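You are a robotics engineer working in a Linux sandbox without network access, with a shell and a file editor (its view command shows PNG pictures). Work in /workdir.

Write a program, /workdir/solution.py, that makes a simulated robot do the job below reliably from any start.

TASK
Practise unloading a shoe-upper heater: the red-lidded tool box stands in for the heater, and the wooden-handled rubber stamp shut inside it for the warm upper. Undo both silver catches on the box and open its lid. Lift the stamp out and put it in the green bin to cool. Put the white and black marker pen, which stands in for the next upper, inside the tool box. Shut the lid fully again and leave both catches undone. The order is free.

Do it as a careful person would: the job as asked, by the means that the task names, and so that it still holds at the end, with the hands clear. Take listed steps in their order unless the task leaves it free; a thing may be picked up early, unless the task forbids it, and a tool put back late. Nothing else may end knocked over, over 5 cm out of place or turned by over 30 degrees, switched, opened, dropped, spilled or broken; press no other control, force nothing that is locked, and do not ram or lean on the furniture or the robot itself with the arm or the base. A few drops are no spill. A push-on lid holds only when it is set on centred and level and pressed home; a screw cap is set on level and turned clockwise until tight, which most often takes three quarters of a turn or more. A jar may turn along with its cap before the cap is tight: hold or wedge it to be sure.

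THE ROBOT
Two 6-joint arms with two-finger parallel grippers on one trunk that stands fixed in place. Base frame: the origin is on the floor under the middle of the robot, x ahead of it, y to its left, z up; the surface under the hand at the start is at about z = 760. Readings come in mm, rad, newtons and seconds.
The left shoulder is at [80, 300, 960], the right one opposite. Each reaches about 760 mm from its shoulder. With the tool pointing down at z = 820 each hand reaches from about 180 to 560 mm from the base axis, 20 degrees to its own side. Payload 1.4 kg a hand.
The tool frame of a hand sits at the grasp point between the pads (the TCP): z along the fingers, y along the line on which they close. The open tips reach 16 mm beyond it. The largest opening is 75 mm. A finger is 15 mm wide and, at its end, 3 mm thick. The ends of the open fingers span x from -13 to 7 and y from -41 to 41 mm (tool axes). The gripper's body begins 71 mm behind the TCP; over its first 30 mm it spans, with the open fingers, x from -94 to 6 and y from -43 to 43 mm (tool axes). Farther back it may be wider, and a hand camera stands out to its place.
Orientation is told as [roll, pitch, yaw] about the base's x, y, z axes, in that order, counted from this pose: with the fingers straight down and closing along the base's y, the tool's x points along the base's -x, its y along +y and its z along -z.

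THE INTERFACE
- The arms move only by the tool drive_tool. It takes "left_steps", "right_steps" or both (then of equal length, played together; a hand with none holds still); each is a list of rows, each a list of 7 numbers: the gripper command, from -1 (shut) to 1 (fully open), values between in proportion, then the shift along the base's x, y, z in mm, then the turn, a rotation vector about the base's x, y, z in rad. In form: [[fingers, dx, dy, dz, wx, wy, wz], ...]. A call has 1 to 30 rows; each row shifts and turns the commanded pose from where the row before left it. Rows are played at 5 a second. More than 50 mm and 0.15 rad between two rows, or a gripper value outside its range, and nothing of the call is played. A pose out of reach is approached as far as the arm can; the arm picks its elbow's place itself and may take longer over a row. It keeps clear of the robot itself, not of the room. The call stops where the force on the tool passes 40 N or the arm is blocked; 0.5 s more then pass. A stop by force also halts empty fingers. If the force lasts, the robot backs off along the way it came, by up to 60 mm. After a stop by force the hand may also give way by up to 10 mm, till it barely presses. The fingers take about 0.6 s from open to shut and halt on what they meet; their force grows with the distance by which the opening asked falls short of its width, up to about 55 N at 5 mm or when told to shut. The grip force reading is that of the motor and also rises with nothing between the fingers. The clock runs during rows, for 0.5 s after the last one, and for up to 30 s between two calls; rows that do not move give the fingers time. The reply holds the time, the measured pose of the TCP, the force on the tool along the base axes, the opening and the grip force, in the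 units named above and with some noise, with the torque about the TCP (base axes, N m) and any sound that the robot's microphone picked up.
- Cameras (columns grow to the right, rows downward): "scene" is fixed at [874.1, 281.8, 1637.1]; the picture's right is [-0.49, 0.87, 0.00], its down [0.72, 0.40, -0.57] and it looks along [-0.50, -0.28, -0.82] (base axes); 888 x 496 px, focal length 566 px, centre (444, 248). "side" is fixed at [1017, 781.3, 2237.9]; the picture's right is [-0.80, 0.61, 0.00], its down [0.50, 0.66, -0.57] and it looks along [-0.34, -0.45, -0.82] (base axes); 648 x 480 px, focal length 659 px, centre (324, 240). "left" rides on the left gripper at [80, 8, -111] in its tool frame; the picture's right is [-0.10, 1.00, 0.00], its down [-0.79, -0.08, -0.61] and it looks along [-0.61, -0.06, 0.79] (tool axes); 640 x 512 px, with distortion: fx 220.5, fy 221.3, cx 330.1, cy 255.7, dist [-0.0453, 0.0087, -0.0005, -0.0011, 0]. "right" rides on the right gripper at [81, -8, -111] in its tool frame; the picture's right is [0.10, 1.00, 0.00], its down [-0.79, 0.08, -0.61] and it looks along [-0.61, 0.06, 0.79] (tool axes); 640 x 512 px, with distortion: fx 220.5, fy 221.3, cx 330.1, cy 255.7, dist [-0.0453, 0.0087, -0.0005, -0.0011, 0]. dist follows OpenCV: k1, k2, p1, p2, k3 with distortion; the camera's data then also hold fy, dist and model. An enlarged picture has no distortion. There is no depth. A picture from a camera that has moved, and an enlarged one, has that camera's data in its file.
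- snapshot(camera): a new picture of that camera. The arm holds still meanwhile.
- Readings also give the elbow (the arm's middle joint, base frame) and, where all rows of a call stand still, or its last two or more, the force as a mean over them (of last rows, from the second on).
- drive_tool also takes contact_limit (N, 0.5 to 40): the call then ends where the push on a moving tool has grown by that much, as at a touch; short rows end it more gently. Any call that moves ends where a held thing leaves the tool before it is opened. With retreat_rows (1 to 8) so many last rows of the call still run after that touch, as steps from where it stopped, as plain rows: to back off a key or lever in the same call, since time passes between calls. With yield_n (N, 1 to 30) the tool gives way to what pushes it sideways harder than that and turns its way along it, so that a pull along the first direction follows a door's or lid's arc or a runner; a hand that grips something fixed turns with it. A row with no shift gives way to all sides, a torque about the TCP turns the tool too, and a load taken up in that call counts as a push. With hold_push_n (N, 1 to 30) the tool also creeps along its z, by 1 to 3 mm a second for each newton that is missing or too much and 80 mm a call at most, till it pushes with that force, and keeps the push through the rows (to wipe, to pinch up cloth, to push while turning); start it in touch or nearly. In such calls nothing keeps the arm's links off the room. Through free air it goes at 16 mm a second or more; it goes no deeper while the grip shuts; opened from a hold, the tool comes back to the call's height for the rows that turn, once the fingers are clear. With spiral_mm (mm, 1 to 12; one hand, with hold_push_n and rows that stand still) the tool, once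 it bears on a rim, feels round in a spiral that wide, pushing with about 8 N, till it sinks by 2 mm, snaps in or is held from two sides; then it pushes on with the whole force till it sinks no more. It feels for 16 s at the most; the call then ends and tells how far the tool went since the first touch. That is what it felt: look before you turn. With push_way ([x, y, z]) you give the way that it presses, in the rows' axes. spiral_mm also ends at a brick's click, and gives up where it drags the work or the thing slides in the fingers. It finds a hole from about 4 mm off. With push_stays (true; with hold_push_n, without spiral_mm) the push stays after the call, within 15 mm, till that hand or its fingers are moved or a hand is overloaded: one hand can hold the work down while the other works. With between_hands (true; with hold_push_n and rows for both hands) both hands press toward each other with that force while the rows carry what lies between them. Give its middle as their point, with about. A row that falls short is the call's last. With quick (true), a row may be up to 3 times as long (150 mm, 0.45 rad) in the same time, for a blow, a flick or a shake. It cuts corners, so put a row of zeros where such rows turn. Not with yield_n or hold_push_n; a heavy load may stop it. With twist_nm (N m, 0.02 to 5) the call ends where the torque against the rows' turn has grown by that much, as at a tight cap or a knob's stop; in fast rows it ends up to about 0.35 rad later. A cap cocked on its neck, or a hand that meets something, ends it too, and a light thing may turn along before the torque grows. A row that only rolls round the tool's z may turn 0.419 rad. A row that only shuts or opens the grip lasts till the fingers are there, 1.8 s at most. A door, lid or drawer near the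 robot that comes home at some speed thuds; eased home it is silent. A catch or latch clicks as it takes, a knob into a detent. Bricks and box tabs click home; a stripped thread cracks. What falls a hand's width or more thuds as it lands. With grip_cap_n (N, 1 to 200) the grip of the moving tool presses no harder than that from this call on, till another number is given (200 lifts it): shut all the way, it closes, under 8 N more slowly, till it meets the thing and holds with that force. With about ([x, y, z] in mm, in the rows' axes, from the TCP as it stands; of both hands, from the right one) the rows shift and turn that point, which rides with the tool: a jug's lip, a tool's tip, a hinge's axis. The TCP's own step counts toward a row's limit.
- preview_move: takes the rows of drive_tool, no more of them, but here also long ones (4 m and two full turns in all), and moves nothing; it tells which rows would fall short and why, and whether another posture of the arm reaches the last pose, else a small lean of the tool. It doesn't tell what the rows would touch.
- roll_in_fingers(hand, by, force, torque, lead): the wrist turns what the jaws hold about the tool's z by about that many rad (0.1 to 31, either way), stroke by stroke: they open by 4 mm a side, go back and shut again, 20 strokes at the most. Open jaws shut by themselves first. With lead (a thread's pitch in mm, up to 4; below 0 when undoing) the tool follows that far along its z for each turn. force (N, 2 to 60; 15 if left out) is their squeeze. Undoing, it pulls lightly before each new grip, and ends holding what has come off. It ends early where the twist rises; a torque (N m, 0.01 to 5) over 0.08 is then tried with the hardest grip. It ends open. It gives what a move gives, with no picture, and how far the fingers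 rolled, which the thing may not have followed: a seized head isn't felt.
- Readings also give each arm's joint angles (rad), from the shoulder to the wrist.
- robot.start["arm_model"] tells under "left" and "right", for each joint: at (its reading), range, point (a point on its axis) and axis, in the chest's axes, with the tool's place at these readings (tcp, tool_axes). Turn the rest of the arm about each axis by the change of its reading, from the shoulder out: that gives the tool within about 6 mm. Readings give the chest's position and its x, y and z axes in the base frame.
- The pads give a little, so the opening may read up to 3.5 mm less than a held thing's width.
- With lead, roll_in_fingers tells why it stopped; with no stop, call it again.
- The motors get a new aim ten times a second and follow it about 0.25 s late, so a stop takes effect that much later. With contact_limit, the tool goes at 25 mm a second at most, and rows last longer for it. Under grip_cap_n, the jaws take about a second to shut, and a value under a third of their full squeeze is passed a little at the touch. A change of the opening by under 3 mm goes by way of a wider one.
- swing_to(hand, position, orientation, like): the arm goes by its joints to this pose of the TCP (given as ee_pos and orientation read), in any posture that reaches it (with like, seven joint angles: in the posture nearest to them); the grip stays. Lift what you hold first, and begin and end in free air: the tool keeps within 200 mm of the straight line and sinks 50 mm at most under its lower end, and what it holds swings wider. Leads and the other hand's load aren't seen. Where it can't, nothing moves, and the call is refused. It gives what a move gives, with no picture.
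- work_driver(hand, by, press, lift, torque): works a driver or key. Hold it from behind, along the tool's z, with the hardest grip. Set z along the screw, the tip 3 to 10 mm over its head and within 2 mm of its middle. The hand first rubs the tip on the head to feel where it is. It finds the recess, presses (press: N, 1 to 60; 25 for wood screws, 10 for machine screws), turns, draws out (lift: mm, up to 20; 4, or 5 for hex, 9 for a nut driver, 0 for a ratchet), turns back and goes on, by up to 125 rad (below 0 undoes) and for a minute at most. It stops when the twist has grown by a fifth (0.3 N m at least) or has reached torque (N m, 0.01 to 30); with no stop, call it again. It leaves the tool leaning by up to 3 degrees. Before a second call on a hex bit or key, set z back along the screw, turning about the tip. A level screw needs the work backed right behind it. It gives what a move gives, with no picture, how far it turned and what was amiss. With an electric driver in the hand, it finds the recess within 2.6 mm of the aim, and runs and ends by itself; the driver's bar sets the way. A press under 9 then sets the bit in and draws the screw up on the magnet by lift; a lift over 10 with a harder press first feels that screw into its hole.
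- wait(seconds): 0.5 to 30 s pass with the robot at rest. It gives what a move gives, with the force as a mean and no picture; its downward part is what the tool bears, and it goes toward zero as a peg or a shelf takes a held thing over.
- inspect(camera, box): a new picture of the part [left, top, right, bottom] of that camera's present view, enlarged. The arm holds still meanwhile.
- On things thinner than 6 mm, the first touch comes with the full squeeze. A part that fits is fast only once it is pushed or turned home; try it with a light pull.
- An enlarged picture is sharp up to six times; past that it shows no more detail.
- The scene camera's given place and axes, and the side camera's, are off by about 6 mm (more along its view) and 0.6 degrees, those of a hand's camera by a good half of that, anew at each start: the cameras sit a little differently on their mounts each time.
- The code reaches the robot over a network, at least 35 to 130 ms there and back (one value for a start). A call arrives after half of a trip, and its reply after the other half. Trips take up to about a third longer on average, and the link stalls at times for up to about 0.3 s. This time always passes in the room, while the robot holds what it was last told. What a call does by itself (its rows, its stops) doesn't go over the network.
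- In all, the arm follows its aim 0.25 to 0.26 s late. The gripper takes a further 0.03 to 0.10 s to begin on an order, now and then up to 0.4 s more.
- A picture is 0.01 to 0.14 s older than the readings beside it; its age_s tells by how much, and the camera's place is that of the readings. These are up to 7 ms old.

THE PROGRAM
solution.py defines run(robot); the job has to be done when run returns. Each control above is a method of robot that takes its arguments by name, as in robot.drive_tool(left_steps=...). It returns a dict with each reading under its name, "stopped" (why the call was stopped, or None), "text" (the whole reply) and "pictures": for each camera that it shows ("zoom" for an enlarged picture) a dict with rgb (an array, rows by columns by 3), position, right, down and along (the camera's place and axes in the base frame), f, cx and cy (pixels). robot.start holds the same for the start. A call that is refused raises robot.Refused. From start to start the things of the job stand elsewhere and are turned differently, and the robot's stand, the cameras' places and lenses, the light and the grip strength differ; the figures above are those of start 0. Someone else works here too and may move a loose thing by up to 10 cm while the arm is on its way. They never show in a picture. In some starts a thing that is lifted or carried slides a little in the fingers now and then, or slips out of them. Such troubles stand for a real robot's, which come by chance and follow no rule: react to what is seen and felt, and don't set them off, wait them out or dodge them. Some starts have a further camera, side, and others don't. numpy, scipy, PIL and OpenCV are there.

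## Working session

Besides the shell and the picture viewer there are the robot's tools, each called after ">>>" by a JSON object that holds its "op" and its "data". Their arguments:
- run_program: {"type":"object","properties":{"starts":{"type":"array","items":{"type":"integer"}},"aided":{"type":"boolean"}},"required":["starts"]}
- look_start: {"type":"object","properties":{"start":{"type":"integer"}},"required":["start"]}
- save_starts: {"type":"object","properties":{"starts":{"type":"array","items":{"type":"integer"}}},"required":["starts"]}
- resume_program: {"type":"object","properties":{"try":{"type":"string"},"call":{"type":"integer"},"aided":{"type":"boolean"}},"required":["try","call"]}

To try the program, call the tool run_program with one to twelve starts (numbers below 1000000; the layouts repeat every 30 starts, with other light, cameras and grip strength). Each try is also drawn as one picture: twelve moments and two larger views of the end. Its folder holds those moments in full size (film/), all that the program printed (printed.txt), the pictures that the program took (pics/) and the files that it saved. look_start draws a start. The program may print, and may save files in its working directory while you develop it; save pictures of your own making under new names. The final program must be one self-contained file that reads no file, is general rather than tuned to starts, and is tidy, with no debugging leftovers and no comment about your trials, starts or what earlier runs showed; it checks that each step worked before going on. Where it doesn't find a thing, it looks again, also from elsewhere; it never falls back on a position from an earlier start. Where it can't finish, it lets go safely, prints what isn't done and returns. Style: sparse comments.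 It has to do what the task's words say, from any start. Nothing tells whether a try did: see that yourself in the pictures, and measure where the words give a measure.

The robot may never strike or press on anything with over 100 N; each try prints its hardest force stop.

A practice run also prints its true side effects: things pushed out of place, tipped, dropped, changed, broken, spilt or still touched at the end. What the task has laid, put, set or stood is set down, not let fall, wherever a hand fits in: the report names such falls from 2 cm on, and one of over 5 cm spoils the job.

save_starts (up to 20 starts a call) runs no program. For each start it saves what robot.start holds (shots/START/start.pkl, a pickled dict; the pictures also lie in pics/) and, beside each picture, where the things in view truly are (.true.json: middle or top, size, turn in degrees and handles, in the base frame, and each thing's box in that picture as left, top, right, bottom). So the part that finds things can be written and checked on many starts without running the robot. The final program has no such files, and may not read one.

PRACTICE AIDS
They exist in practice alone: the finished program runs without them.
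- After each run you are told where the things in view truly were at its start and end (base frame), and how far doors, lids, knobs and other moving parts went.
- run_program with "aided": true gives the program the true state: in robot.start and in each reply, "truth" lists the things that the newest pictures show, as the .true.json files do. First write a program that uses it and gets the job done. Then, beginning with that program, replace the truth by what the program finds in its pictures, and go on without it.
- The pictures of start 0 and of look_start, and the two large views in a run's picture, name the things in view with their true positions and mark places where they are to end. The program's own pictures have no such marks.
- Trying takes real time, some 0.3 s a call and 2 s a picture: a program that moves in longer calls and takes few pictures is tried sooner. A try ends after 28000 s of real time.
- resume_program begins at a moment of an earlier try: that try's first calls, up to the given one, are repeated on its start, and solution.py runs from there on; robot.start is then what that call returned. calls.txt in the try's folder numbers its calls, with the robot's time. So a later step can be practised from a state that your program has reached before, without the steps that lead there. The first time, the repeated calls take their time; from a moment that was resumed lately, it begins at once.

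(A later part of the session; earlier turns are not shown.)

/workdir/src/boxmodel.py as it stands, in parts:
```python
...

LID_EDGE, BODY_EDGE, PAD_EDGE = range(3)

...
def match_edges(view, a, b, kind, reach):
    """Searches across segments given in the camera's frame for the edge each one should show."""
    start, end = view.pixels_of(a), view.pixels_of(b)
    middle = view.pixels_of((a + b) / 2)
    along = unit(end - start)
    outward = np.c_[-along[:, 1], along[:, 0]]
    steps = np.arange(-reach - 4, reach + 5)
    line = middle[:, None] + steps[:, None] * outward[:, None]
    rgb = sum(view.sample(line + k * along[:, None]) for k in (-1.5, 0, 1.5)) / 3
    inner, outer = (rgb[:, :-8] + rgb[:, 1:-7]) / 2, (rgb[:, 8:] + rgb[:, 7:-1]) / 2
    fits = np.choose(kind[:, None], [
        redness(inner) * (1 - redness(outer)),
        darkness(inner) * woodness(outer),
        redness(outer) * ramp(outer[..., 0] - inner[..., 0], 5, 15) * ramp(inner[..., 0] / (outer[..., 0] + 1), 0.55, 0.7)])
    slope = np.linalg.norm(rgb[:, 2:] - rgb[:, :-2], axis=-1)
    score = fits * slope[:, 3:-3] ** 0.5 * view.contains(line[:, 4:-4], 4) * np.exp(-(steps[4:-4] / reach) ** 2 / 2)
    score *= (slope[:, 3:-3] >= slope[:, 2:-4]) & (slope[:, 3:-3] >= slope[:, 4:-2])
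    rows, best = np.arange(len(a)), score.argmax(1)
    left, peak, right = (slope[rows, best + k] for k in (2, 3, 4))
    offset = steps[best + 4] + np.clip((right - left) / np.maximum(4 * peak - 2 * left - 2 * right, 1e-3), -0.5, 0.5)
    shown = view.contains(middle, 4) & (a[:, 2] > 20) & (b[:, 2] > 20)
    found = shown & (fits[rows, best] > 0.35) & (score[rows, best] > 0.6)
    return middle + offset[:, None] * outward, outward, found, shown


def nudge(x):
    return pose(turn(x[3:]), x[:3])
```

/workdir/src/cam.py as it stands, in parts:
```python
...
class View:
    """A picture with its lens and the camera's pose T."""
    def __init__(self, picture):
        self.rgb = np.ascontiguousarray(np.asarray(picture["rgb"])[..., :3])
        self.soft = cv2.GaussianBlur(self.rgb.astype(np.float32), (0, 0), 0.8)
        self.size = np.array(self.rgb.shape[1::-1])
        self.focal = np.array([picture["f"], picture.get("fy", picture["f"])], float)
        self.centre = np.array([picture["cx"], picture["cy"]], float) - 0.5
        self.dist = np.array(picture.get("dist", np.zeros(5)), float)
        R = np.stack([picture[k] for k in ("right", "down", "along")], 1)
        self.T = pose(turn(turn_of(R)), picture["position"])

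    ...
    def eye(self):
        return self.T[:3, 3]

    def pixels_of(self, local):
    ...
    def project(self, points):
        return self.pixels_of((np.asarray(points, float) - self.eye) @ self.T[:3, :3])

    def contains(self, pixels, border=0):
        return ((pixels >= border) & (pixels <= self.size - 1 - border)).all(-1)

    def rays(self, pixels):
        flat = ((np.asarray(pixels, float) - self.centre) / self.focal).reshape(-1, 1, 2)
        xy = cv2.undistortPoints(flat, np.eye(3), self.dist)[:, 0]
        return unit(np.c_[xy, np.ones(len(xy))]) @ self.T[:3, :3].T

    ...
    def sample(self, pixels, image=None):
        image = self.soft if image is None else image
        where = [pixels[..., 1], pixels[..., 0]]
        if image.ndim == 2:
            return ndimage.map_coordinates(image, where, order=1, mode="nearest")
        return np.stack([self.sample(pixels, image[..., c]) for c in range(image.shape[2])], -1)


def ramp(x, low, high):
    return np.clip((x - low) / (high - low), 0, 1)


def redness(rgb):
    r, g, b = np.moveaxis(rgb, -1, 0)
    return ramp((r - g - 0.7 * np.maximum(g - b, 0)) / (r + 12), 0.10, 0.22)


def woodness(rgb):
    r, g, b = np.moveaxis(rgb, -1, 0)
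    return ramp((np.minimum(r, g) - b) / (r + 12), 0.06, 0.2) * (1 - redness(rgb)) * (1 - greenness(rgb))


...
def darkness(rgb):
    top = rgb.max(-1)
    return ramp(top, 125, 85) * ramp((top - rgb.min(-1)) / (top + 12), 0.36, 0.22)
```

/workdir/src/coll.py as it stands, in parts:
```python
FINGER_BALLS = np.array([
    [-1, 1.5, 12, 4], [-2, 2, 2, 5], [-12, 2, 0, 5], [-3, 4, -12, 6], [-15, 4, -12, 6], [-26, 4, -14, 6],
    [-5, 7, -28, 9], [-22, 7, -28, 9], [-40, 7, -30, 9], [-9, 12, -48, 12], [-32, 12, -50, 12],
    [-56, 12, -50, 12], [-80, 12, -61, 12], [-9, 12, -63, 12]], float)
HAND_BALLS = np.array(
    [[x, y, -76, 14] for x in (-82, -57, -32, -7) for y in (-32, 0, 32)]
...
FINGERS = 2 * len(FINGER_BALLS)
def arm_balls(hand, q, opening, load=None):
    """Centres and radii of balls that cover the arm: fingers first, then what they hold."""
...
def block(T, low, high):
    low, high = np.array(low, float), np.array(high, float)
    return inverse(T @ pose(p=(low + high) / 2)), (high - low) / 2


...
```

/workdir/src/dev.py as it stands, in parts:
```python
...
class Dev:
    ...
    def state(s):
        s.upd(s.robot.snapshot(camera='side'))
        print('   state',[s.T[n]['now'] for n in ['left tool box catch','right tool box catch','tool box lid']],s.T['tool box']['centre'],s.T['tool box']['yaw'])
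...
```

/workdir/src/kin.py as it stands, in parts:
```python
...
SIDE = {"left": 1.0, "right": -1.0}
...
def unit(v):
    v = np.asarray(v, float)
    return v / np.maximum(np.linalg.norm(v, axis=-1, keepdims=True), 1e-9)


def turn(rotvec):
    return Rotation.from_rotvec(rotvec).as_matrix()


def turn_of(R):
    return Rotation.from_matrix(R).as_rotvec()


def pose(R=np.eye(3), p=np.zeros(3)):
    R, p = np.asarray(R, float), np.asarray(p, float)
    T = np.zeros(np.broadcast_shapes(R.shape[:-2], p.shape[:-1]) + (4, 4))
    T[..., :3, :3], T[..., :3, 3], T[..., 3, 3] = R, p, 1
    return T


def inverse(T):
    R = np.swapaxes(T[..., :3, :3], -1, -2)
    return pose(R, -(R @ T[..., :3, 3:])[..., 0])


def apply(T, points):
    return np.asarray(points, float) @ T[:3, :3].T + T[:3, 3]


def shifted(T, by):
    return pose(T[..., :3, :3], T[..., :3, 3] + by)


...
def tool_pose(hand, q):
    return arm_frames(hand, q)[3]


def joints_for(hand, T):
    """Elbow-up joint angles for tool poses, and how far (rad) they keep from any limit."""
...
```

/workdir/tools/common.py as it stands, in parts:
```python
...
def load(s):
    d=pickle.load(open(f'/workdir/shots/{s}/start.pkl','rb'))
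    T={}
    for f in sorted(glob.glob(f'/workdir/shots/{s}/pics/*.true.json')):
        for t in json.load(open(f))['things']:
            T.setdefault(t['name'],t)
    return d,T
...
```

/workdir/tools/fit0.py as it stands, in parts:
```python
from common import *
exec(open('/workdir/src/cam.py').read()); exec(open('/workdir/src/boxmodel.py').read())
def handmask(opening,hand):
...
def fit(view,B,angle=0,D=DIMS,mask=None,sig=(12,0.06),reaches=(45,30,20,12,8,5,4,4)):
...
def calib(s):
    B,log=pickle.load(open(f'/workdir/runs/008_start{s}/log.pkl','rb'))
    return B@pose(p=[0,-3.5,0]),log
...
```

View /workdir/v/a.png

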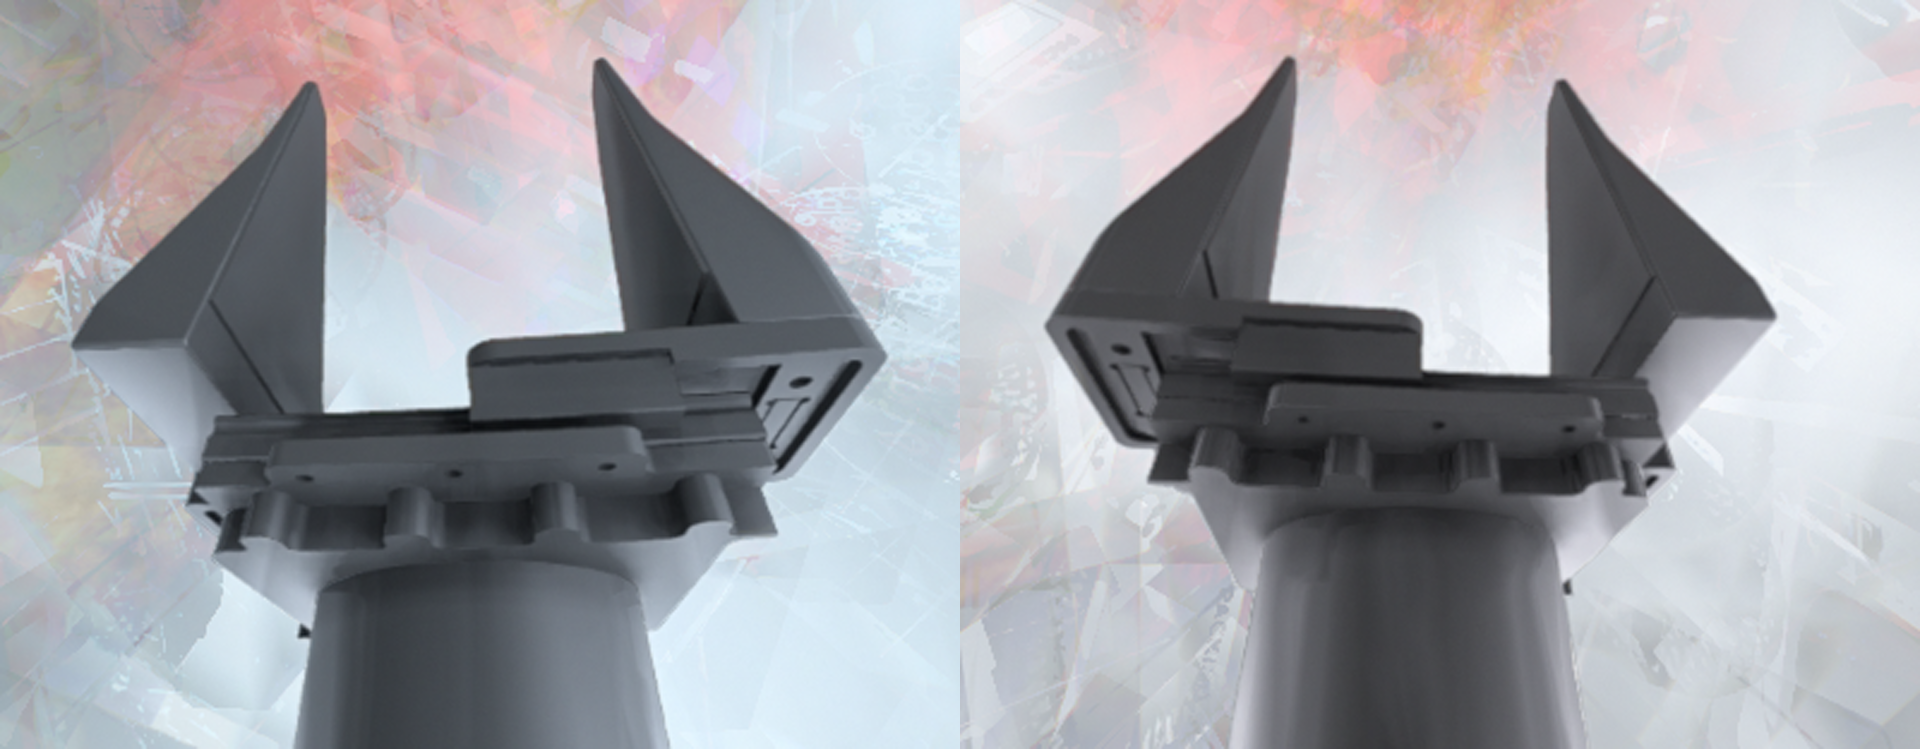

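```bash
cd /workdir; python3 - <<'E'
s=open('src/boxmodel.py').read()
s=s.replace("LID_EDGE, BODY_EDGE, PAD_EDGE = range(3)","LID_EDGE, BODY_EDGE, PAD_EDGE, HAND_EDGE = range(4)")
s=s.replace("0.55, 0.7)])","0.55, 0.7),\n        ramp(outer.max(-1) / (inner.max(-1) + 8), 1.0, 1.5) * ramp(np.ptp(inner, axis=-1), 45, 25)])")
open('src/boxmodel.py','w').write(s)
E
cd tools; cat > mount.py <<'E'
from fit0 import *
MOUNT={'left':pose(turn([-.4965,-.5473,1.602]),[80.5,7.7,-110.9]),'right':pose(turn([-.534,-.4838,1.4155]),[80.7,-7.8,-110.3])}
B,log=calib(27); v=View(log[0][2]); v.T=MOUNT['left']@nudge(np.array([-1.4,1.3,-.1,-.002,.003,.002]))
L=[([(75,340),(92,303),(250,160),(280,125),(305,87)],0,3),([(306,83),(317,83)],2,16),([(319,90),(326,120),(322,400)],1,-37.5),
([(624,325),(593,97),(594,66)],1,37.5),([(596,60),(607,60)],2,16),([(609,63),(635,98),(665,128),(805,237),(884,350)],0,3),
([(330,413),(460,408)],0,0),([(490,340),(615,331)],0,-3),([(298,730),(311,645)],0,-37.5),([(651,645),(667,730)],0,-37.5)]
P=[]
for px,ax,val in L:
    r=v.rays((np.array(px)+.5)/2.4-.5+[140,200]); P.append(v.eye+r*((val-v.eye[ax])/r[:,ax:ax+1]))
def segs(P,h):
    A=[];Bb=[]
    for p,p0 in zip(P,P0):
        for i in range(len(p)-1):
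            n=int(np.clip(np.linalg.norm(p0[i+1]-p0[i])/3,2,8)); t=np.linspace(p[i],p[i+1],n+1); A.append(t[:-1]);Bb.append(t[1:])
    a,b=np.vstack(A),np.vstack(Bb)
    return (b,a) if h=='left' else (a*[1,-1,1],b*[1,-1,1])
P0=[p.copy() for p in P]
Pr=np.diag(1/np.array([4,4,6,.005,.005,.005])**2)
def mfit(v,h,P):
    a,b=segs(P,h); x=np.zeros(6)
    for reach in (24,16,10,6,4,3):
        Ci=inverse(MOUNT[h]@nudge(x)); px,n,ok,sh=match_edges(v,apply(Ci,a),apply(Ci,b),np.full(len(a),3),reach)
        M=(a+b)/2
        def res(x,M=M): return (((v.pixels_of(apply(inverse(MOUNT[h]@nudge(x)),M))-px)*n).sum(1))
        for it in range(4):
            r=res(x); J=np.stack([(res(x+e)-r)/e.sum() for e in np.diag([.1]*3+[1e-3]*3)],1)
            s=max(reach/(2+it*1.5),0.6); w=ok/(1+(r/s)**2)**2/s**2/3
            x=x-np.linalg.solve(J.T@(J*w[:,None])+Pr,J.T@(w*r)+Pr@x)
    r=res(x); return x,r,ok&(abs(r)<2),res
V=[]
for s in range(40):
    d,T=load(s)
    for h in SIDE: V.append((s,h,View(d['pictures'][h])))
V2=[]
for s in (0,13,19,27):
    B,log=calib(s)
    for h in SIDE:
        ps=[p for hh,r,p,_,_ in log if hh==h]
        for k in (0,4): V2.append((s,h,View(dict(ps[0],rgb=np.max([p['rgb'] for p in ps[k:k+3]],0)))))
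for it in range(4):
    R=[(h,v)+mfit(v,h,P) for s,h,v in V]
    good=[r for r in R if r[4].mean()>0.5]; X=np.array([r[2] for r in good])
    print(len(good),np.mean([r[4].mean() for r in good]),np.median(np.concatenate([abs(r[3][r[4]]) for r in good])),X.mean(0)*[1,1,1,57,57,57],X.std(0)*[1,1,1,57,57,57])
    if it==3: break
    flat=np.vstack(P); idx=np.cumsum([len(p) for p in P])[:-1]; n=flat.size; A=np.eye(n)*3; g=np.zeros(n)
    Mp={h:[sum(segs(np.split(flat+e.reshape(-1,3),idx),h))/2 for e in np.eye(n)*.01] for h in SIDE}
    for h,v,x,r,ok,res in good:
        J=np.stack([(res(x,M)-r)/.01 for M in Mp[h]],1)[ok]; w=1/(1+r[ok]**2); A+=J.T@(J*w[:,None]); g+=J.T@(w*r[ok])
    flat=flat-np.linalg.solve(A,g).reshape(-1,3)
    tipp=np.array([0,0,0.]); sh=np.mean([(apply(MOUNT[h]@inverse(MOUNT[h]@nudge(x)),tipp))*[1,SIDE[h],1] for h,v,x,*_ in good],0); print('shift',sh)
    P=np.split(flat+sh,idx)
for p in P: print(np.round(p,1).tolist())
for s,h,v in V2+[v for v in V if v[0] in (0,13,19,27)]:
    x,r,ok,_=mfit(v,h,P); print(s,h,x*[1,1,1,100,100,100],ok.mean().round(2))
E
python3 mount.py
```

```text
74 0.8468980343980343 0.2581876013319512 [ 0.36  2.52 -3.3  -0.08 -0.   -0.01] [2.52 1.92 4.3  0.07 0.09 0.16]
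shift [0.03 0.99 4.26]
80 0.8541193181818182 0.1546990196461689 [ 0.18  0.13 -0.32 -0.05  0.   -0.  ] [2.22 2.07 4.32 0.09 0.1  0.15]
shift [-0.01  0.12  0.4 ]
79 0.8594649021864212 0.13135302940094884 [ 0.19  0.03 -0.15 -0.02 -0.    0.  ] [2.23 1.91 4.16 0.09 0.1  0.14]
shift [-0.03  0.02  0.17]
79 0.8604718066743382 0.1208485078736031 [ 0.19 -0.02 -0.   -0.01 -0.    0.  ] [2.23 1.92 4.16 0.09 0.1  0.14]
[[2.8, -66.1, -57.8], [2.3, -66.7, -50.5], [3.9, -47.5, -10.6], [2.9, -45.9, 0.7], [3.3, -42.4, 18.8]]
[[2.8, -42.6, 20.7], [2.7, -39.5, 20.8]]
[[5.6, -36.5, 12.5], [-4.4, -36.2, 11.1], [-43.7, -36.1, -47.0]]
[[-44.7, 38.7, -31.4], [-9.4, 38.1, 17.6], [1.3, 38.5, 19.5]]
[[2.8, 39.5, 21.0], [1.9, 42.4, 20.7]]
[[3.1, 41.9, 17.7], [2.7, 45.3, -0.5], [4.3, 46.3, -10.6], [3.4, 62.3, -46.6], [3.0, 63.0, -67.6]]
[[-1.3, -19.4, -69.9], [-1.1, 0.3, -70.1]]
[[-0.6, 5.3, -59.1], [-0.5, 26.4, -59.2]]
[[-37.5, -28.1, -101.9], [-37.5, -28.1, -92.0]]
[[-38.0, 27.5, -93.1], [-38.0, 27.4, -102.5]]
0 left [-4.15 -0.71  1.06  0.02 -0.03  0.21] 0.93
0 left [-3.95 -0.59  1.09 -0.02 -0.11  0.31] 0.97
0 right [ 5.44 -2.39  6.89 -0.25  0.05 -0.24] 0.95
0 right [ 5.58 -1.89  7.45  0.04 -0.08 -0.41] 0.94
13 left [ 2.39  0.32  2.62 -0.    0.09 -0.16] 0.97
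13 left [ 2.28  0.3   2.67  0.01  0.15 -0.22] 1.0
13 right [ 2.35  1.27 -0.24 -0.08  0.07 -0.1 ] 0.94
13 right [ 2.2   1.34 -0.26 -0.05  0.19 -0.06] 0.98
19 left [ 1.8  -0.47 -3.71 -0.01  0.34  0.57] 0.93
19 left [ 1.86 -0.49 -3.68 -0.03  0.32  0.6 ] 0.99
19 right [ 1.35 -1.01 -7.32  0.08  0.07 -0.17] 1.0
19 right [ 1.41 -1.26 -7.42 -0.07  0.04 -0.13] 0.97
27 left [ 0.24 -1.14  4.32 -0.05  0.12 -0.18] 0.86
27 left [ 0.18 -1.16  4.25 -0.04  0.17 -0.24] 0.98
27 right [-2.9   0.61 -5.57 -0.15 -0.06 -0.05] 0.97
27 right [-2.68  0.92 -5.36 -0.01 -0.19 -0.01] 0.95
0 left [-3.99 -0.81  1.1  -0.08 -0.12  0.18] 0.85
0 right [ 5.6  -2.08  7.26  0.05 -0.07 -0.37] 0.86
13 left [ 2.44  0.16  2.46 -0.06  0.02 -0.08] 0.64
13 right [ 2.25  1.32 -0.22 -0.02  0.13 -0.06] 0.97
19 left [ 1.83 -0.45 -3.72  0.02  0.32  0.52] 0.85
19 right [ 1.45 -1.06 -7.31  0.07  0.01 -0.1 ] 0.94
27 left [ 0.14 -1.31  4.15 -0.04  0.19 -0.07] 0.81
27 right [-2.77  0.68 -5.54 -0.08 -0.15  0.01] 0.91
```

```bash
cd /workdir/tools; sed -i 's/(305,87)\],0,3)/(305,87)],0,6)/; s/(884,350)\],0,3)/(884,350)],0,6)/; s/nudge(np.array(\[-1.4,1.3,-.1,-.002,.003,.002\]))/nudge(np.array([.2,-1.15,4.3,-.0004,.0015,-.002]))/; s/^for s,h,v in V2+.*/for s,h,v in V2[::2]:/' mount.py; python3 mount.py | tail -19; cat > lag.py <<'E'
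from errm import *
for s in (0,13,19,27):
    for h in SIDE:
        G=[f for f in F if f['s']==s and f['h']==h]
        out=[]
        for j in range(6):
            GG=[f for f in G if abs(f['q1']-f['q0'])[j]>0.05]
            y=np.degrees([f['q'][j]-f['q1'][j] for f in GG]); A=np.array([[np.sign(f['q1']-f['q0'])[j],f['g'][j] if j in(1,2,3) else 1] for f in GG])
            c=np.linalg.lstsq(A,y,rcond=None)[0]; out.append('%5.2f %5.2f (%.2f)'%(*c,np.std(y-A@c)))
        print(s,h[0],' | '.join(out))
print(np.array([f['g'] for f in F]).mean(0),np.array([f['g'] for f in F]).std(0))
print(np.std([tool_pose(f['h'],f['q'])[:3,3]-f['r'][f['h']+'_ee_pos'] for f in F],0),np.mean([tool_pose(f['h'],f['q'])[:3,3]-f['r'][f['h']+'_ee_pos'] for f in F],0))
for h in SIDE:
  m=np.array([np.r_[M[:3,3],turn_of(M[:3,:3])*100] for M in [inverse(tool_pose(f['h'],f['q']))@f['T'] for f in F if f['h']==h]]); print(m.mean(0),m.std(0))
E
python3 lag.py
```

```text
79 0.8598763614954372 0.10881405632168313 [ 0.18 -0.02 -0.01 -0.01 -0.    0.  ] [2.23 1.85 4.04 0.09 0.09 0.12]
[[6.6, -62.4, -60.6], [6.1, -62.9, -53.4], [7.4, -45.0, -15.4], [6.3, -43.6, -4.9], [6.8, -40.2, 12.5]]
[[5.7, -40.9, 15.5], [5.8, -37.8, 15.8]]
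[[3.5, -37.6, 15.6], [-6.4, -37.3, 13.9], [-47.9, -37.4, -45.2]]
[[-38.8, 37.4, -34.8], [-5.8, 36.9, 12.6], [4.6, 37.3, 14.5]]
[[5.9, 37.9, 15.8], [5.3, 40.8, 15.6]]
[[6.8, 40.1, 11.9], [6.4, 43.4, -5.3], [7.9, 44.4, -15.1], [6.8, 59.9, -49.4], [6.4, 60.6, -69.3]]
[[-0.3, -19.0, -70.5], [-0.0, 0.5, -70.7]]
[[0.4, 5.4, -59.7], [0.3, 26.4, -59.7]]
[[-36.7, -27.7, -101.9], [-36.7, -27.7, -92.2]]
[[-36.8, 27.4, -93.1], [-36.8, 27.4, -102.4]]
0 left [-4.   -0.7   1.    0.01 -0.06  0.03] 0.93
0 right [ 5.22 -2.19  6.81 -0.14  0.04 -0.22] 0.97
13 left [ 2.5   0.29  2.53 -0.   -0.01 -0.18] 0.97
13 right [ 2.25  1.24 -0.32 -0.08  0.1   0.03] 0.94
19 left [ 1.8  -0.45 -3.6  -0.02  0.3   0.52] 0.94
19 right [ 1.3  -0.99 -7.13  0.02  0.1  -0.04] 1.0
27 left [ 0.34 -1.17  4.19 -0.07  0.06 -0.22] 0.88
27 right [-2.91  0.65 -5.41 -0.13  0.01  0.01] 0.97
0 l -0.09 -0.01 (0.11) | -0.41  0.01 (0.24) | -0.46 -0.00 (0.29) | -0.28  0.17 (0.30) | -0.33 -0.02 (0.14) | -0.32  0.00 (0.22)
0 r -0.17  0.06 (0.19) | -0.51  0.01 (0.19) | -0.49  0.00 (0.24) | -0.46  0.02 (0.28) | -0.43  0.10 (0.21) | -0.26  0.06 (0.25)
13 l -0.14 -0.02 (0.18) | -0.41 -0.02 (0.25) | -0.40  0.02 (0.28) | -0.44  0.04 (0.32) | -0.48  0.02 (0.19) | -0.29 -0.08 (0.23)
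13 r -0.18 -0.05 (0.12) | -0.58 -0.01 (0.19) | -0.58  0.01 (0.41) | -0.46  0.06 (0.44) | -0.47  0.02 (0.14) | -0.35 -0.04 (0.19)
19 l -0.18 -0.06 (0.11) | -0.55  0.02 (0.29) | -0.32 -0.02 (0.30) | -0.31  0.17 (0.29) | -0.40 -0.06 (0.12) | -0.26 -0.07 (0.17)
19 r -0.13 -0.03 (0.13) | -0.51 -0.00 (0.16) | -0.45  0.04 (0.33) | -0.26 -0.08 (0.26) | -0.31 -0.05 (0.16) | -0.30 -0.05 (0.17)
27 l -0.19  0.07 (0.15) | -0.38  0.00 (0.15) | -0.23 -0.00 (0.22) | -0.30  0.12 (0.31) | -0.34  0.04 (0.13) | -0.34  0.03 (0.20)
27 r -0.15  0.01 (0.15) | -0.52 -0.01 (0.22) | -0.65  0.05 (0.24) | -0.46 -0.11 (0.31) | -0.38 -0.02 (0.17) | -0.20  0.03 (0.17)
[0.   5.63 5.14 0.9  0.03 0.  ] [0.   1.54 0.41 0.24 0.16 0.  ]
[0.22 0.25 0.33] [-0.01 -0.02  0.  ]
[  80.25    7.65 -110.96  -49.65  -54.73  160.2 ] [0.66 0.57 0.49 0.12 0.14 0.1 ]
[  80.77   -7.82 -110.51  -53.38  -48.39  141.54] [0.73 0.87 0.5  0.11 0.13 0.12]
```

```bash
cd /workdir; cp -r src src_v0; sed -i 's#/workdir/src/#/workdir/src_v0/#g' tools/fit0.py; cd tools; python3 -c "
from errm import *
def jac(h,q):
    T=tool_pose(h,q); T2=tool_pose(h,q+np.eye(6)*1e-4)
    return np.vstack([(T2[:,:3,3]-T[:3,3]).T/1000,turn_of(T2[:,:3,:3]@T[:3,:3].T).T])/1e-4
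tau=np.array([jac(f['h'],f['q']).T@np.r_[f['r'][f['h']+'_wrist_force'],f['r'][f['h']+'_torque']] for f in F]); lag=np.array([f['q']-f['q1'] for f in F])
print((tau*lag).sum(0)/(lag*lag).sum(0),[np.corrcoef(tau[:,j],lag[:,j])[0,1].round(2) for j in range(6)])
"
cd ..; cat > src/boxmodel.py <<'E'
# The tool box's frame: on the bench under its middle, x to its right, y to its hinge.
TABLE_Z = 760.0
BOX_HALF = np.array([200.0, 104.0])
RIM_Z, LID_TOP = 123.3, 180.0
HINGE = np.array([0.0, 106.0, 124.0])
LID_OPEN = np.radians(105)
CATCH_X = (-112.0, 112.0)
CATCH_PIVOT = np.array([0.0, -106.0, 99.0])
LID_EDGE, BODY_EDGE, PAD_EDGE, HAND_EDGE = range(4)
EDGE_WEIGHT = np.array([1.0, 0.4, 1.0, 1.0])


def hinged(pivot, angle):
    R = turn([angle, 0, 0])
    return pose(R, pivot - R @ pivot)


def lid_pose(angle):
    return hinged(HINGE, -angle)


def rounded_outline(half, radius, counts, z):
    arcs = []
    for k, corner in enumerate([(1, 1), (-1, 1), (-1, -1), (1, -1)]):
        a = (k + np.linspace(0, 1, 6)) * np.pi / 2
        arcs.append(np.c_[np.cos(a), np.sin(a)] * radius + (np.asarray(half) - radius) * corner)
    ring = np.vstack([np.vstack([arcs[k], np.linspace(arcs[k][-1], arcs[(k + 1) % 4][0], counts[k % 2])[1:-1]])
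                      for k in range(4)])
    return np.c_[ring, np.full(len(ring), z)]


def shell(profile):
    return np.array([rounded_outline(BOX_HALF - inset, max(15.4 - inset, 2), (40, 20), z) for inset, z in profile])


LID_SHELL = shell([(2.3 * t, RIM_Z + t * (LID_TOP - 14 - RIM_Z)) for t in np.arange(6) / 6]
                  + [(16.3 - 14 * np.cos(a), LID_TOP - 14 + 14 * np.sin(a)) for a in np.linspace(0, np.pi / 2, 6)])
BODY_SHELL = shell([(8.1 * (1 - t), RIM_Z * t - 1) for t in np.linspace(0, 1, 13)])
LID_PADS = [rounded_outline([41.1, 65.5], 8, (7, 11), 178.9) + [x, 0, 0] for x in (-139.8, 139.8)]


def outline_of(mesh, eye, underside):
    """Segments along which the visible side of a shell ends."""
    ahead = np.roll(mesh, -1, 1)
    normal = np.cross(ahead[:-1] - mesh[:-1], mesh[1:] - mesh[:-1])
    seen = (normal * (eye - mesh[:-1])).sum(-1) > 0
    n = mesh.shape[1]
    capped = np.vstack([np.full(n, underside and eye[2] < mesh[0, 0, 2]), seen, np.full(n, eye[2] > mesh[-1, 0, 2])])
    i, j = np.nonzero(capped[1:] != capped[:-1])
    flip = capped[i + 1, j][:, None]
    a, b = np.where(flip, mesh[i, j], ahead[i, j]), np.where(flip, ahead[i, j], mesh[i, j])
    i, j = np.nonzero(seen != np.roll(seen, 1, 1))
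    flip = seen[i, j][:, None]
    return (np.vstack([a, np.where(flip, mesh[i + 1, j], mesh[i, j])]),
            np.vstack([b, np.where(flip, mesh[i, j], mesh[i + 1, j])]))


def crosses(eye, points, low, high, beyond=1.0):
    """Whether the lines of sight to points pass through an upright block."""
    way = points - eye
    way = np.where(np.abs(way) < 1e-6, 1e-6, way)
    t0, t1 = (np.asarray(low) - eye) / way, (np.asarray(high) - eye) / way
    enter, leave = np.minimum(t0, t1).max(-1), np.maximum(t0, t1).min(-1)
    return (enter < leave) & (leave > 0) & (enter < beyond)


def box_edges(eye, angle):
    """The box's edges that show from eye, as segments with the inside on their left."""
    L = lid_pose(angle)
    lid_eye = apply(inverse(L), eye)
    handle = [-90, -15, 180], [90, 15, 215]
    a, b = outline_of(LID_SHELL, lid_eye, angle > 0.05)
    keep = ~crosses(lid_eye, a, *handle, 9) & ~crosses(lid_eye, a, [-45, -116, 121], [45, -104.5, 137], 9)
    parts = [(apply(L, a[keep]), apply(L, b[keep]), LID_EDGE)]
    if lid_eye[2] > LID_TOP + 40:
        for pad in LID_PADS:
            keep = ~crosses(lid_eye, pad, *handle)
            parts.append((apply(L, pad[keep]), apply(L, np.roll(pad, -1, 0)[keep]), PAD_EDGE))
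    a, b = outline_of(BODY_SHELL, eye, False)
    keep = ~crosses(lid_eye, apply(inverse(L), (a + b) / 2), [-203, -107, 121], [203, 107, 180])
    parts.append((a[keep], b[keep], BODY_EDGE))
    a, b = (np.vstack([part[k] for part in parts]) for k in (0, 1))
    kind = np.concatenate([np.full(len(part[0]), part[2]) for part in parts])
    middle = (a + b) / 2
    keep = (np.linalg.norm(b - a, axis=1) > 5) & ~crosses(eye, middle, [-186, -90, 3], [186, 90, 100])
    keep &= ~crosses(eye, middle, [-193, -101, 100], [193, 101, 121], 0.95)
    for x in CATCH_X:
        keep &= ~crosses(eye, middle, [x - 25, -132, 90], [x + 25, -104.5, 148], 9)
        for y in (-101, 101):
            keep &= ~crosses(eye, middle, [1.3 * x - 25, y - 7, -3], [1.3 * x + 25, y + 7, 110], 1.05)
    return a[keep], b[keep], kind[keep]


def match_edges(view, a, b, kind, reach):
    """Searches across segments, given in the camera's frame, for the edge that each should show."""
    middle = view.pixels_of((a + b) / 2)
    along = unit(view.pixels_of(b) - view.pixels_of(a))
    outward = np.c_[-along[:, 1], along[:, 0]]
    steps = np.arange(-reach - 4, reach + 5)
    line = middle[:, None] + steps[:, None] * outward[:, None]
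    rgb = sum(view.sample(line + k * along[:, None]) for k in (-1.5, 0, 1.5)) / 3
    inner, outer = (rgb[:, :-8] + rgb[:, 1:-7]) / 2, (rgb[:, 8:] + rgb[:, 7:-1]) / 2
    fits = np.choose(kind[:, None], [
        redness(inner) * (1 - redness(outer)),
        darkness(inner) * woodness(outer),
        redness(outer) * ramp(outer[..., 0] - inner[..., 0], 5, 15) * ramp(inner[..., 0] / (outer[..., 0] + 1), 0.55, 0.7),
        ramp(outer.max(-1) / (inner.max(-1) + 8), 1.0, 1.5) * ramp(np.ptp(inner, axis=-1), 45, 25)])
    slope = np.linalg.norm(rgb[:, 2:] - rgb[:, :-2], axis=-1)
    score = fits * slope[:, 3:-3] ** 0.5 * view.shows(line[:, 4:-4], 4) * np.exp(-(steps[4:-4] / reach) ** 2 / 2)
    score *= (slope[:, 3:-3] >= slope[:, 2:-4]) & (slope[:, 3:-3] >= slope[:, 4:-2])
    rows, best = np.arange(len(a)), score.argmax(1)
    left, peak, right = (slope[rows, best + k] for k in (2, 3, 4))
    offset = steps[best + 4] + np.clip((right - left) / np.maximum(4 * peak - 2 * left - 2 * right, 1e-3), -0.5, 0.5)
    shown = view.shows(middle, 4) & (a[:, 2] > 20) & (b[:, 2] > 20)
    found = shown & (fits[rows, best] > 0.35) & (score[rows, best] > 0.6)
    return middle + offset[:, None] * outward, outward, found, shown


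def nudge(x):
    return pose(turn(x[3:6]), x[:3])


def nudge_of(T):
    return np.r_[T[:3, 3], turn_of(T[:3, :3])]


def slopes(function, x, step=1e-4):
    value = function(x)
    return value, np.stack([(function(x + e) - value) / step for e in np.eye(len(x)) * step], 1)


def fit_edges(view, edges, placed, prior, first_reach):
    """Robust fit of parameters x, zero-mean with covariance prior, to the edges in a picture.

    edges(x) gives the model's segments, placed(x, points, kind) their place in the camera's frame.
    Returns x, its information matrix, the number of edges that fit and their share of those in view.
    """
    stiffness = np.linalg.inv(prior)
    x = np.zeros(len(prior))
    for reach in [r for r in (60, 45, 30, 20, 12, 8, 5, 4, 3) if r <= first_reach]:
        a, b, kind = edges(x)
        pixels, outward, found, shown = match_edges(view, placed(x, a, kind), placed(x, b, kind), kind, reach)
        if found.sum() < 10:
            return x, 0 * prior, 0, 0.0
        middle, kind, pixels, outward = (a + b)[found] / 2, kind[found], pixels[found], outward[found]
        for k in range(4):
            miss, J = slopes(lambda x: ((view.pixels_of(placed(x, middle, kind)) - pixels) * outward).sum(1), x)
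            scale = max(reach / (2 + 1.5 * k), 0.7)
            weight = EDGE_WEIGHT[kind] / (1 + (miss / scale) ** 2) ** 2 / (4 * scale ** 2)
            information = J.T @ (J * weight[:, None])
            x = x - np.linalg.solve(information + stiffness, J.T @ (weight * miss) + stiffness @ x)
    good = int((np.abs(miss) < 1.5).sum())
    return x, information, good, good / shown.sum()
E
python3 - <<'E'
s=open('/workdir/src/cam.py').read()
s=s.replace('''    def contains(self, pixels, border=0):
        return ((pixels >= border) & (pixels <= self.size - 1 - border)).all(-1)
''','''    def shows(self, pixels, border=0):
        inside = ((pixels >= border) & (pixels <= self.size - 1 - border)).all(-1)
        return inside & (self.sample(pixels, self.hidden) < 0.5)
''').replace('''        self.size =''','''        self.hidden = np.zeros(self.rgb.shape[:2], np.float32)
        self.size =''')
open('/workdir/src/cam.py','w').write(s)
s=open('/workdir/src/coll.py').read()
a=s.index('FINGER_BALLS'); b=s.index('HAND_BALLS')
s='''FINGER_BALLS = np.array([
    [3, 1.5, 12, 4], [2, 2, 2, 5], [-8, 2, 0, 5], [1, 3, -12, 6], [-11, 3, -12, 6], [-23, 3, -14, 6],
    [-2, 7, -28, 9], [-20, 7, -28, 9], [-38, 7, -30, 9], [-5, 12, -48, 12], [-30, 12, -50, 12],
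    [-55, 12, -50, 12], [-80, 12, -61, 12], [-5, 14, -62, 12]], float)
'''+s[b:]
open('/workdir/src/coll.py','w').write(s)
E
cat > src/belief.py <<'E'
CAMERA_MOUNT = {"left": nudge([80.4, 7.7, -110.9, -0.4965, -0.5473, 1.602]),
                "right": nudge([80.7, -7.8, -110.4, -0.534, -0.4838, 1.4155])}
# The open left gripper's outline as its own camera sees it, in the tool frame; the right is its mirror image.
GRIPPER_OUTLINE = [
    [[6.6, -62.4, -60.6], [6.1, -62.9, -53.4], [7.4, -45.0, -15.4], [6.3, -43.6, -4.9], [6.8, -40.2, 12.5]],
    [[5.7, -40.9, 15.5], [5.8, -37.8, 15.8]],
    [[3.5, -37.6, 15.6], [-6.4, -37.3, 13.9], [-47.9, -37.4, -45.2]],
    [[-38.8, 37.4, -34.8], [-5.8, 36.9, 12.6], [4.6, 37.3, 14.5]],
    [[5.9, 37.9, 15.8], [5.3, 40.8, 15.6]],
    [[6.8, 40.1, 11.9], [6.4, 43.4, -5.3], [7.9, 44.4, -15.1], [6.8, 59.9, -49.4], [6.4, 60.6, -69.3]],
    [[-0.3, -19.0, -70.5], [0.0, 0.5, -70.7]],
    [[0.4, 5.4, -59.7], [0.3, 26.4, -59.7]],
    [[-36.7, -27.7, -101.9], [-36.7, -27.7, -92.2]],
    [[-36.8, 27.4, -93.1], [-36.8, 27.4, -102.4]]]


def gripper_edges(hand):
    pieces = [np.linspace(p, q, int(np.clip(np.linalg.norm(np.subtract(q, p)) / 3, 2, 8)) + 1)
              for line in GRIPPER_OUTLINE for p, q in zip(line, line[1:])]
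    a, b = np.vstack([p[1:] for p in pieces]), np.vstack([p[:-1] for p in pieces])
    if hand == "right":
        a, b = b * [1, -1, 1], a * [1, -1, 1]
    return a, b, np.full(len(a), HAND_EDGE)


class Belief:
    """Kalman filter over the box's place, its lid's angle and the errors of arms and cameras."""

    PLAY = np.array([1.8, 1.8, 1.8, 0.005, 0.005, 0.005])

    def __init__(self):
        spreads = {"box": [15, 15, 0.06], "lid": [0.002]}
        for camera in ("scene", "side"):
            spreads[camera] = [4, 4, 7, 0.007, 0.007, 0.007]
        for hand in SIDE:
            spreads[hand, "joints"] = np.radians([0.8, 0.9, 0.9, 2.2, 1.8, 3.5])
            spreads[hand, "root"] = [3, 3, 2]
            spreads[hand, "mount"] = [2.5, 2.5, 4.5, 0.004, 0.004, 0.004]
            spreads[hand, "play"] = self.PLAY
        ends = np.cumsum([len(s) for s in spreads.values()])
        self.part = {key: slice(end - len(s), end) for (key, s), end in zip(spreads.items(), ends)}
        self.x = np.zeros(ends[-1])
        self.P = np.diag(np.concatenate(list(spreads.values())) ** 2.0)
        self.seen_at = {hand: np.zeros(6) for hand in SIDE}

    def box_at(self, x):
        bx, by, yaw = x[self.part["box"]]
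        return pose(turn([0, 0, yaw]), [bx, by, TABLE_Z])

    @property
    def box(self):
        return self.box_at(self.x)

    @property
    def lid(self):
        return self.x[self.part["lid"]][0]

    def reset(self, key, value, spread):
        part = self.part[key]
        self.x[part] = value
        self.P[part, :] = self.P[:, part] = 0
        self.loosen(key, spread)

    def loosen(self, key, spread):
        self.P[self.part[key], self.part[key]] += np.diag(np.square(spread))

    def likeness(self, hand, q):
        return 0.9 * np.exp(-np.sum((q - self.seen_at[hand]) ** 2, axis=-1) / 0.8)

    def tool(self, hand, q, x=None, play=None):
        """Where the tool truly is when the joints read q."""
        x = self.x if x is None else x
        play = self.likeness(hand, q) if play is None else play
        T = shifted(tool_pose(hand, q + x[self.part[hand, "joints"]]), x[self.part[hand, "root"]])
        return T @ nudge(play * x[self.part[hand, "play"]])

    def reading_for(self, hand, T):
        """The joint readings at which the tool truly is at T."""
        offsets = self.x[self.part[hand, "joints"]]
        T = shifted(T, -self.x[self.part[hand, "root"]])
        play = self.likeness(hand, joints_for(hand, T)[0] - offsets) * self.x[self.part[hand, "play"]]
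        return joints_for(hand, T @ inverse(nudge(play)))[0] - offsets

    def absorb(self, G, change, information):
        S = G @ self.P @ G.T
        gain = self.P @ G.T
        self.x = self.x + gain @ np.linalg.solve(S, change)
        self.P = self.P - gain @ np.linalg.solve(information @ S + np.eye(len(S)), information) @ gain.T
        self.P = (self.P + self.P.T) / 2

    def see_gripper(self, hand, view):
        part = self.part[hand, "mount"]
        edges = gripper_edges(hand)
        change, information, _, share = fit_edges(
            view, lambda x: edges,
            lambda x, points, kind: apply(inverse(CAMERA_MOUNT[hand] @ nudge(self.x[part] + x)), points),
            self.P[part, part], 20)
        if share > 0.7:
            self.absorb(np.eye(len(self.x))[part], change, information)
        return share > 0.7

    def camera_model(self, camera, view, q):
        """The camera's pose as a function of the state."""
        if camera not in SIDE:
            given = view.T
            return lambda x: given @ nudge(x[self.part[camera]])
        part, keep = self.part[camera, "play"], self.likeness(camera, q)
        self.x[part] *= keep
        self.P[part, :] *= keep
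        self.P[:, part] *= keep
        self.loosen((camera, "play"), self.PLAY * np.sqrt(1 - keep ** 2))
        self.seen_at[camera] = q
        return lambda x: self.tool(camera, q, x, 1.0) @ CAMERA_MOUNT[camera] @ nudge(x[self.part[camera, "mount"]])

    def see_box(self, camera_at, view):
        start, lid = inverse(self.box) @ camera_at(self.x), self.lid
        _, G = slopes(lambda x: np.r_[nudge_of(inverse(self.box_at(x) @ start) @ camera_at(x)), x[self.part["lid"]]],
                      self.x)
        prior = G @ self.P @ G.T

        def placed(x, points, kind):
            points = np.where(kind[:, None] == BODY_EDGE, points, apply(lid_pose(x[6]), points))
            return apply(inverse(start @ nudge(x)), points)

        fits = [fit_edges(view, lambda x: box_edges((start @ nudge(x))[:3, 3], lid + x[6]), placed, prior, reach)
                for reach in (12, 45)]
        change, information, count, share = max(fits, key=lambda fit: fit[2])
        surprise = change @ np.linalg.solve(prior, change)
        good = count >= 25 and share >= 0.5 and (surprise < 60 or share > 0.7)
        note(f"   fit n={count} share={share:.2f} surprise={surprise:.0f} d={change[:3].round(1)} {np.degrees(change[3:]).round(1)}")
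        if good:
            self.absorb(G, change, information)
        return good


def plan_view(view, image, low, high, z, cell):
    """An image resampled on a level grid (rows along y), and where the picture shows that grid."""
    x, y = np.meshgrid(np.arange(low[0], high[0], cell), np.arange(low[1], high[1], cell))
    pixels = view.project(np.stack([x, y, np.full(x.shape, z)], -1))
    return view.sample(pixels, image), view.shows(pixels)


def find_box(views):
    """x, y and yaw of the largest lid-shaped red patch, with its front toward the robot."""
    low, high, cell = np.array([0.0, -800.0]), np.array([1200.0, 800.0]), 8.0
    evidence = 0
    for view in views:
        red, shown = plan_view(view, redness(view.soft), low, high, TABLE_Z + 160, cell)
        evidence = evidence + (2 * red - 1) * shown
    x, y = np.meshgrid(*[np.arange(-36, 37) * cell] * 2)
    best = (0.0, None)
    for yaw in np.radians(np.arange(0, 180, 2.5)):
        along, across = x * np.cos(yaw) + y * np.sin(yaw), y * np.cos(yaw) - x * np.sin(yaw)
        out = np.maximum(np.abs(along) - BOX_HALF[0], np.abs(across) - BOX_HALF[1])
        kernel = np.clip(-out / 10, -1, 1) * (out < 35)
        score = cv2.filter2D(np.float32(evidence), -1, np.float32(kernel / np.abs(kernel).sum()))
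        row, col = np.unravel_index(score.argmax(), score.shape)
        if score[row, col] > best[0]:
            place = low + cell * np.array([col, row])
            away = place @ [-np.sin(yaw), np.cos(yaw)] > 0
            best = (score[row, col], np.r_[place, yaw if away else yaw - np.pi])
    return best[1] if best[0] > 0.35 * len(views) else None
E
cat > tools/prod.py <<'E'
from common import *
def note(*a): 
    if VERB[0]: print(*a)
VERB=[0]
for m in ['cam','boxmodel','coll','belief']: exec(compile(open(f'/workdir/src/{m}.py').read(),m,'exec'))
def calib(s):
    B,log=pickle.load(open(f'/workdir/runs/008_start{s}/log.pkl','rb'))
    return B@pose(p=[0,-3.5,0]),log
def Q(r,h): return np.delete(r[h+'_joint angles'],2)
E
cat >> src/coll.py <<'E'


def hide_arm(view, centres, radii):
    """Marks in a view what an arm covers."""
    local = apply(inverse(view.T), centres)
    pixels = view.pixels_of(local)
    sizes = radii * view.focal[0] / np.maximum(local[:, 2], 1) + 4
    ahead = local[:, 2] > radii + 35
    ahead[FINGERS + BOOM.start:FINGERS + BOOM.stop] &= np.linalg.norm(local[FINGERS + BOOM.stop - 1]) > 50
    for (u, v), size in zip(pixels[ahead], sizes[ahead]):
        cv2.circle(view.hidden, (int(u), int(v)), int(size), 1.0, -1)
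    for finger in np.split(np.arange(FINGERS), 2):
        if ahead[finger].all():
            cv2.fillConvexPoly(view.hidden, cv2.convexHull(np.int32(pixels[finger])), 1.0)
E
sed -i 's/^FINGERS = .*/&\nBOOM = slice(len(HAND_BALLS) - 5, len(HAND_BALLS))/' src/coll.py
cd tools; cat > ekf_test.py <<'E'
from prod import *
def see(b,cam,p,r,grip=False):
    v=View(p)
    if grip: g=b.see_gripper(cam,v)
    m=b.camera_model(cam,v,Q(r,cam) if cam in SIDE else None); v.T=m(b.x)
    for h in SIDE: hide_arm(v,*arm_balls(h,joints_for(h,b.tool(h,Q(r,h)))[0],r[h+'_opening']))
    ok=b.see_box(m,v); v.T=m(b.x); return v,ok
if __name__=='__main__':
  for s in (0,13,19,27):
    d,T=load(s); B,log=calib(s); b=Belief()
    b.reset('box',find_box([View(d['pictures']['scene'])]),[15,15,.06])
    see(b,'scene',d['pictures']['scene'],d)
    for h in SIDE: see(b,h,d['pictures'][h],d,True)
    E={'left':[],'right':[]}
    for h,r,p,_,_ in log:
        t0=(inverse(b.box)@b.tool(h,Q(r,h)))[:3,3]; v,ok=see(b,h,p,r); t1=(inverse(b.box)@b.tool(h,Q(r,h),play=1))[:3,3]
        E[h].append(np.linalg.norm(t1-t0) if ok else -1)
    for h in SIDE: print(s,h,np.array2string(np.array(E[h]),precision=1),np.degrees(b.x[b.part[h,'joints']]),b.x[b.part[h,'root']],b.tool(h,Q(d,h))[:3,3]-d[h+'_ee_pos'])
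    print('box err',nudge_of(inverse(B)@b.box))
E
time python3 ekf_test.py
```

```text
[ 36.48 -27.06  89.07 -42.7    0.01   3.64] [np.float64(0.26), np.float64(-0.5), np.float64(0.76), np.float64(-0.5), np.float64(0.0), np.float64(0.16)]
0 left [6.6 1.3 2.8 0.9 3.5 0.8 1.6 1.8 2.6 1.3 1.8 1.8 0.5 1.2 1.3 1.5 1.5 0.7 1.6 0.8 0.5 0.4] [-0.25  0.02  0.44  2.32 -0.35 -0.48] [ 1.58  2.1  -1.39] [-10.72   2.72  -0.65]
0 right [1.3 2.  1.4 1.9 1.3 1.3 1.4 0.9 0.9 1.2 1.3 1.3 1.  1.  1.2 0.6 0.6 1.1 1.5 0.8 1.2 1.2] [ 0.19 -0.21  0.54  1.98  0.45  1.28] [ 1.14 -0.09 -0.81] [-9.4   0.69  0.75]
box err [ 3.74 -6.81  0.    0.    0.    0.  ]
13 left [4.8 4.5 5.1 4.2 2.3 0.8 2.1 0.8 1.5 1.2 0.9 1.7 1.7 1.5 0.9 1.3 1.2 2.5 2.4 1.7 0.6 2.  1.7] [ 0.63 -0.02  0.35  1.71  2.48 -4.81] [ 1.6  -1.21 -1.39] [-7.56  6.18 -1.17]
13 right [5.  2.8 1.1 1.4 1.5 1.7 1.7 1.2 0.9 1.2 1.3 1.2 0.8 2.  0.9 1.2 1.2 0.9 0.9 1.8 1.1 0.5] [0.26 0.16 0.22 1.75 1.13 2.62] [ 0.93  2.39 -0.63] [-7.74  2.18 -0.35]
box err [ 0.   -7.25  0.    0.    0.   -0.  ]
19 left [1.8 1.3 0.9 0.9 1.9 2.1 0.8 1.8 2.9 1.6 1.3 3.4 1.2 1.5 2.5 0.4 1.7 0.7 0.7 1.3 1.3 1.3] [-0.61  0.23 -0.29  0.53 -0.96  2.13] [ 1.24  0.46 -0.07] [ 0.59 -0.35  0.08]
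19 right [3.5 1.6 2.4 1.  0.9 1.8 1.8 1.6 1.  1.9 0.9 0.8 0.8 1.8 1.7 1.2 1.1 1.8 1.3 1.2 0.9 1.1] [ 0.65 -0.33  0.25 -1.78  0.55 -5.23] [-2.59 -1.33 -0.73] [ 4.69 -2.81 -0.71]
box err [-1.58  1.8   0.    0.    0.    0.01]
27 left [6.5 1.4 1.4 2.7 3.4 3.8 1.  1.3 1.8 1.4 1.2 2.1 1.2 1.1 0.7 0.5 1.6 1.8 0.6 1.1 1.6 1.7] [ 0.17 -0.11  0.1  -1.41  1.64  1.5 ] [0.15 1.45 0.87] [5.57 4.03 0.39]
27 right [4.8 6.7 0.9 1.6 3.4 2.1 2.9 1.4 1.7 1.  2.6 1.9 1.4 0.5 1.8 2.  3.  0.6 1.7 2.1 1.6 2.1] [ 0.87  0.26 -0.27 -2.05  1.58  3.58] [-1.1   0.37  1.32] [ 8.88  4.13 -0.57]
box err [-5.53  7.72  0.    0.    0.    0.  ]
real	0m21.350s
user	0m21.427s
sys	0m0.096s
```

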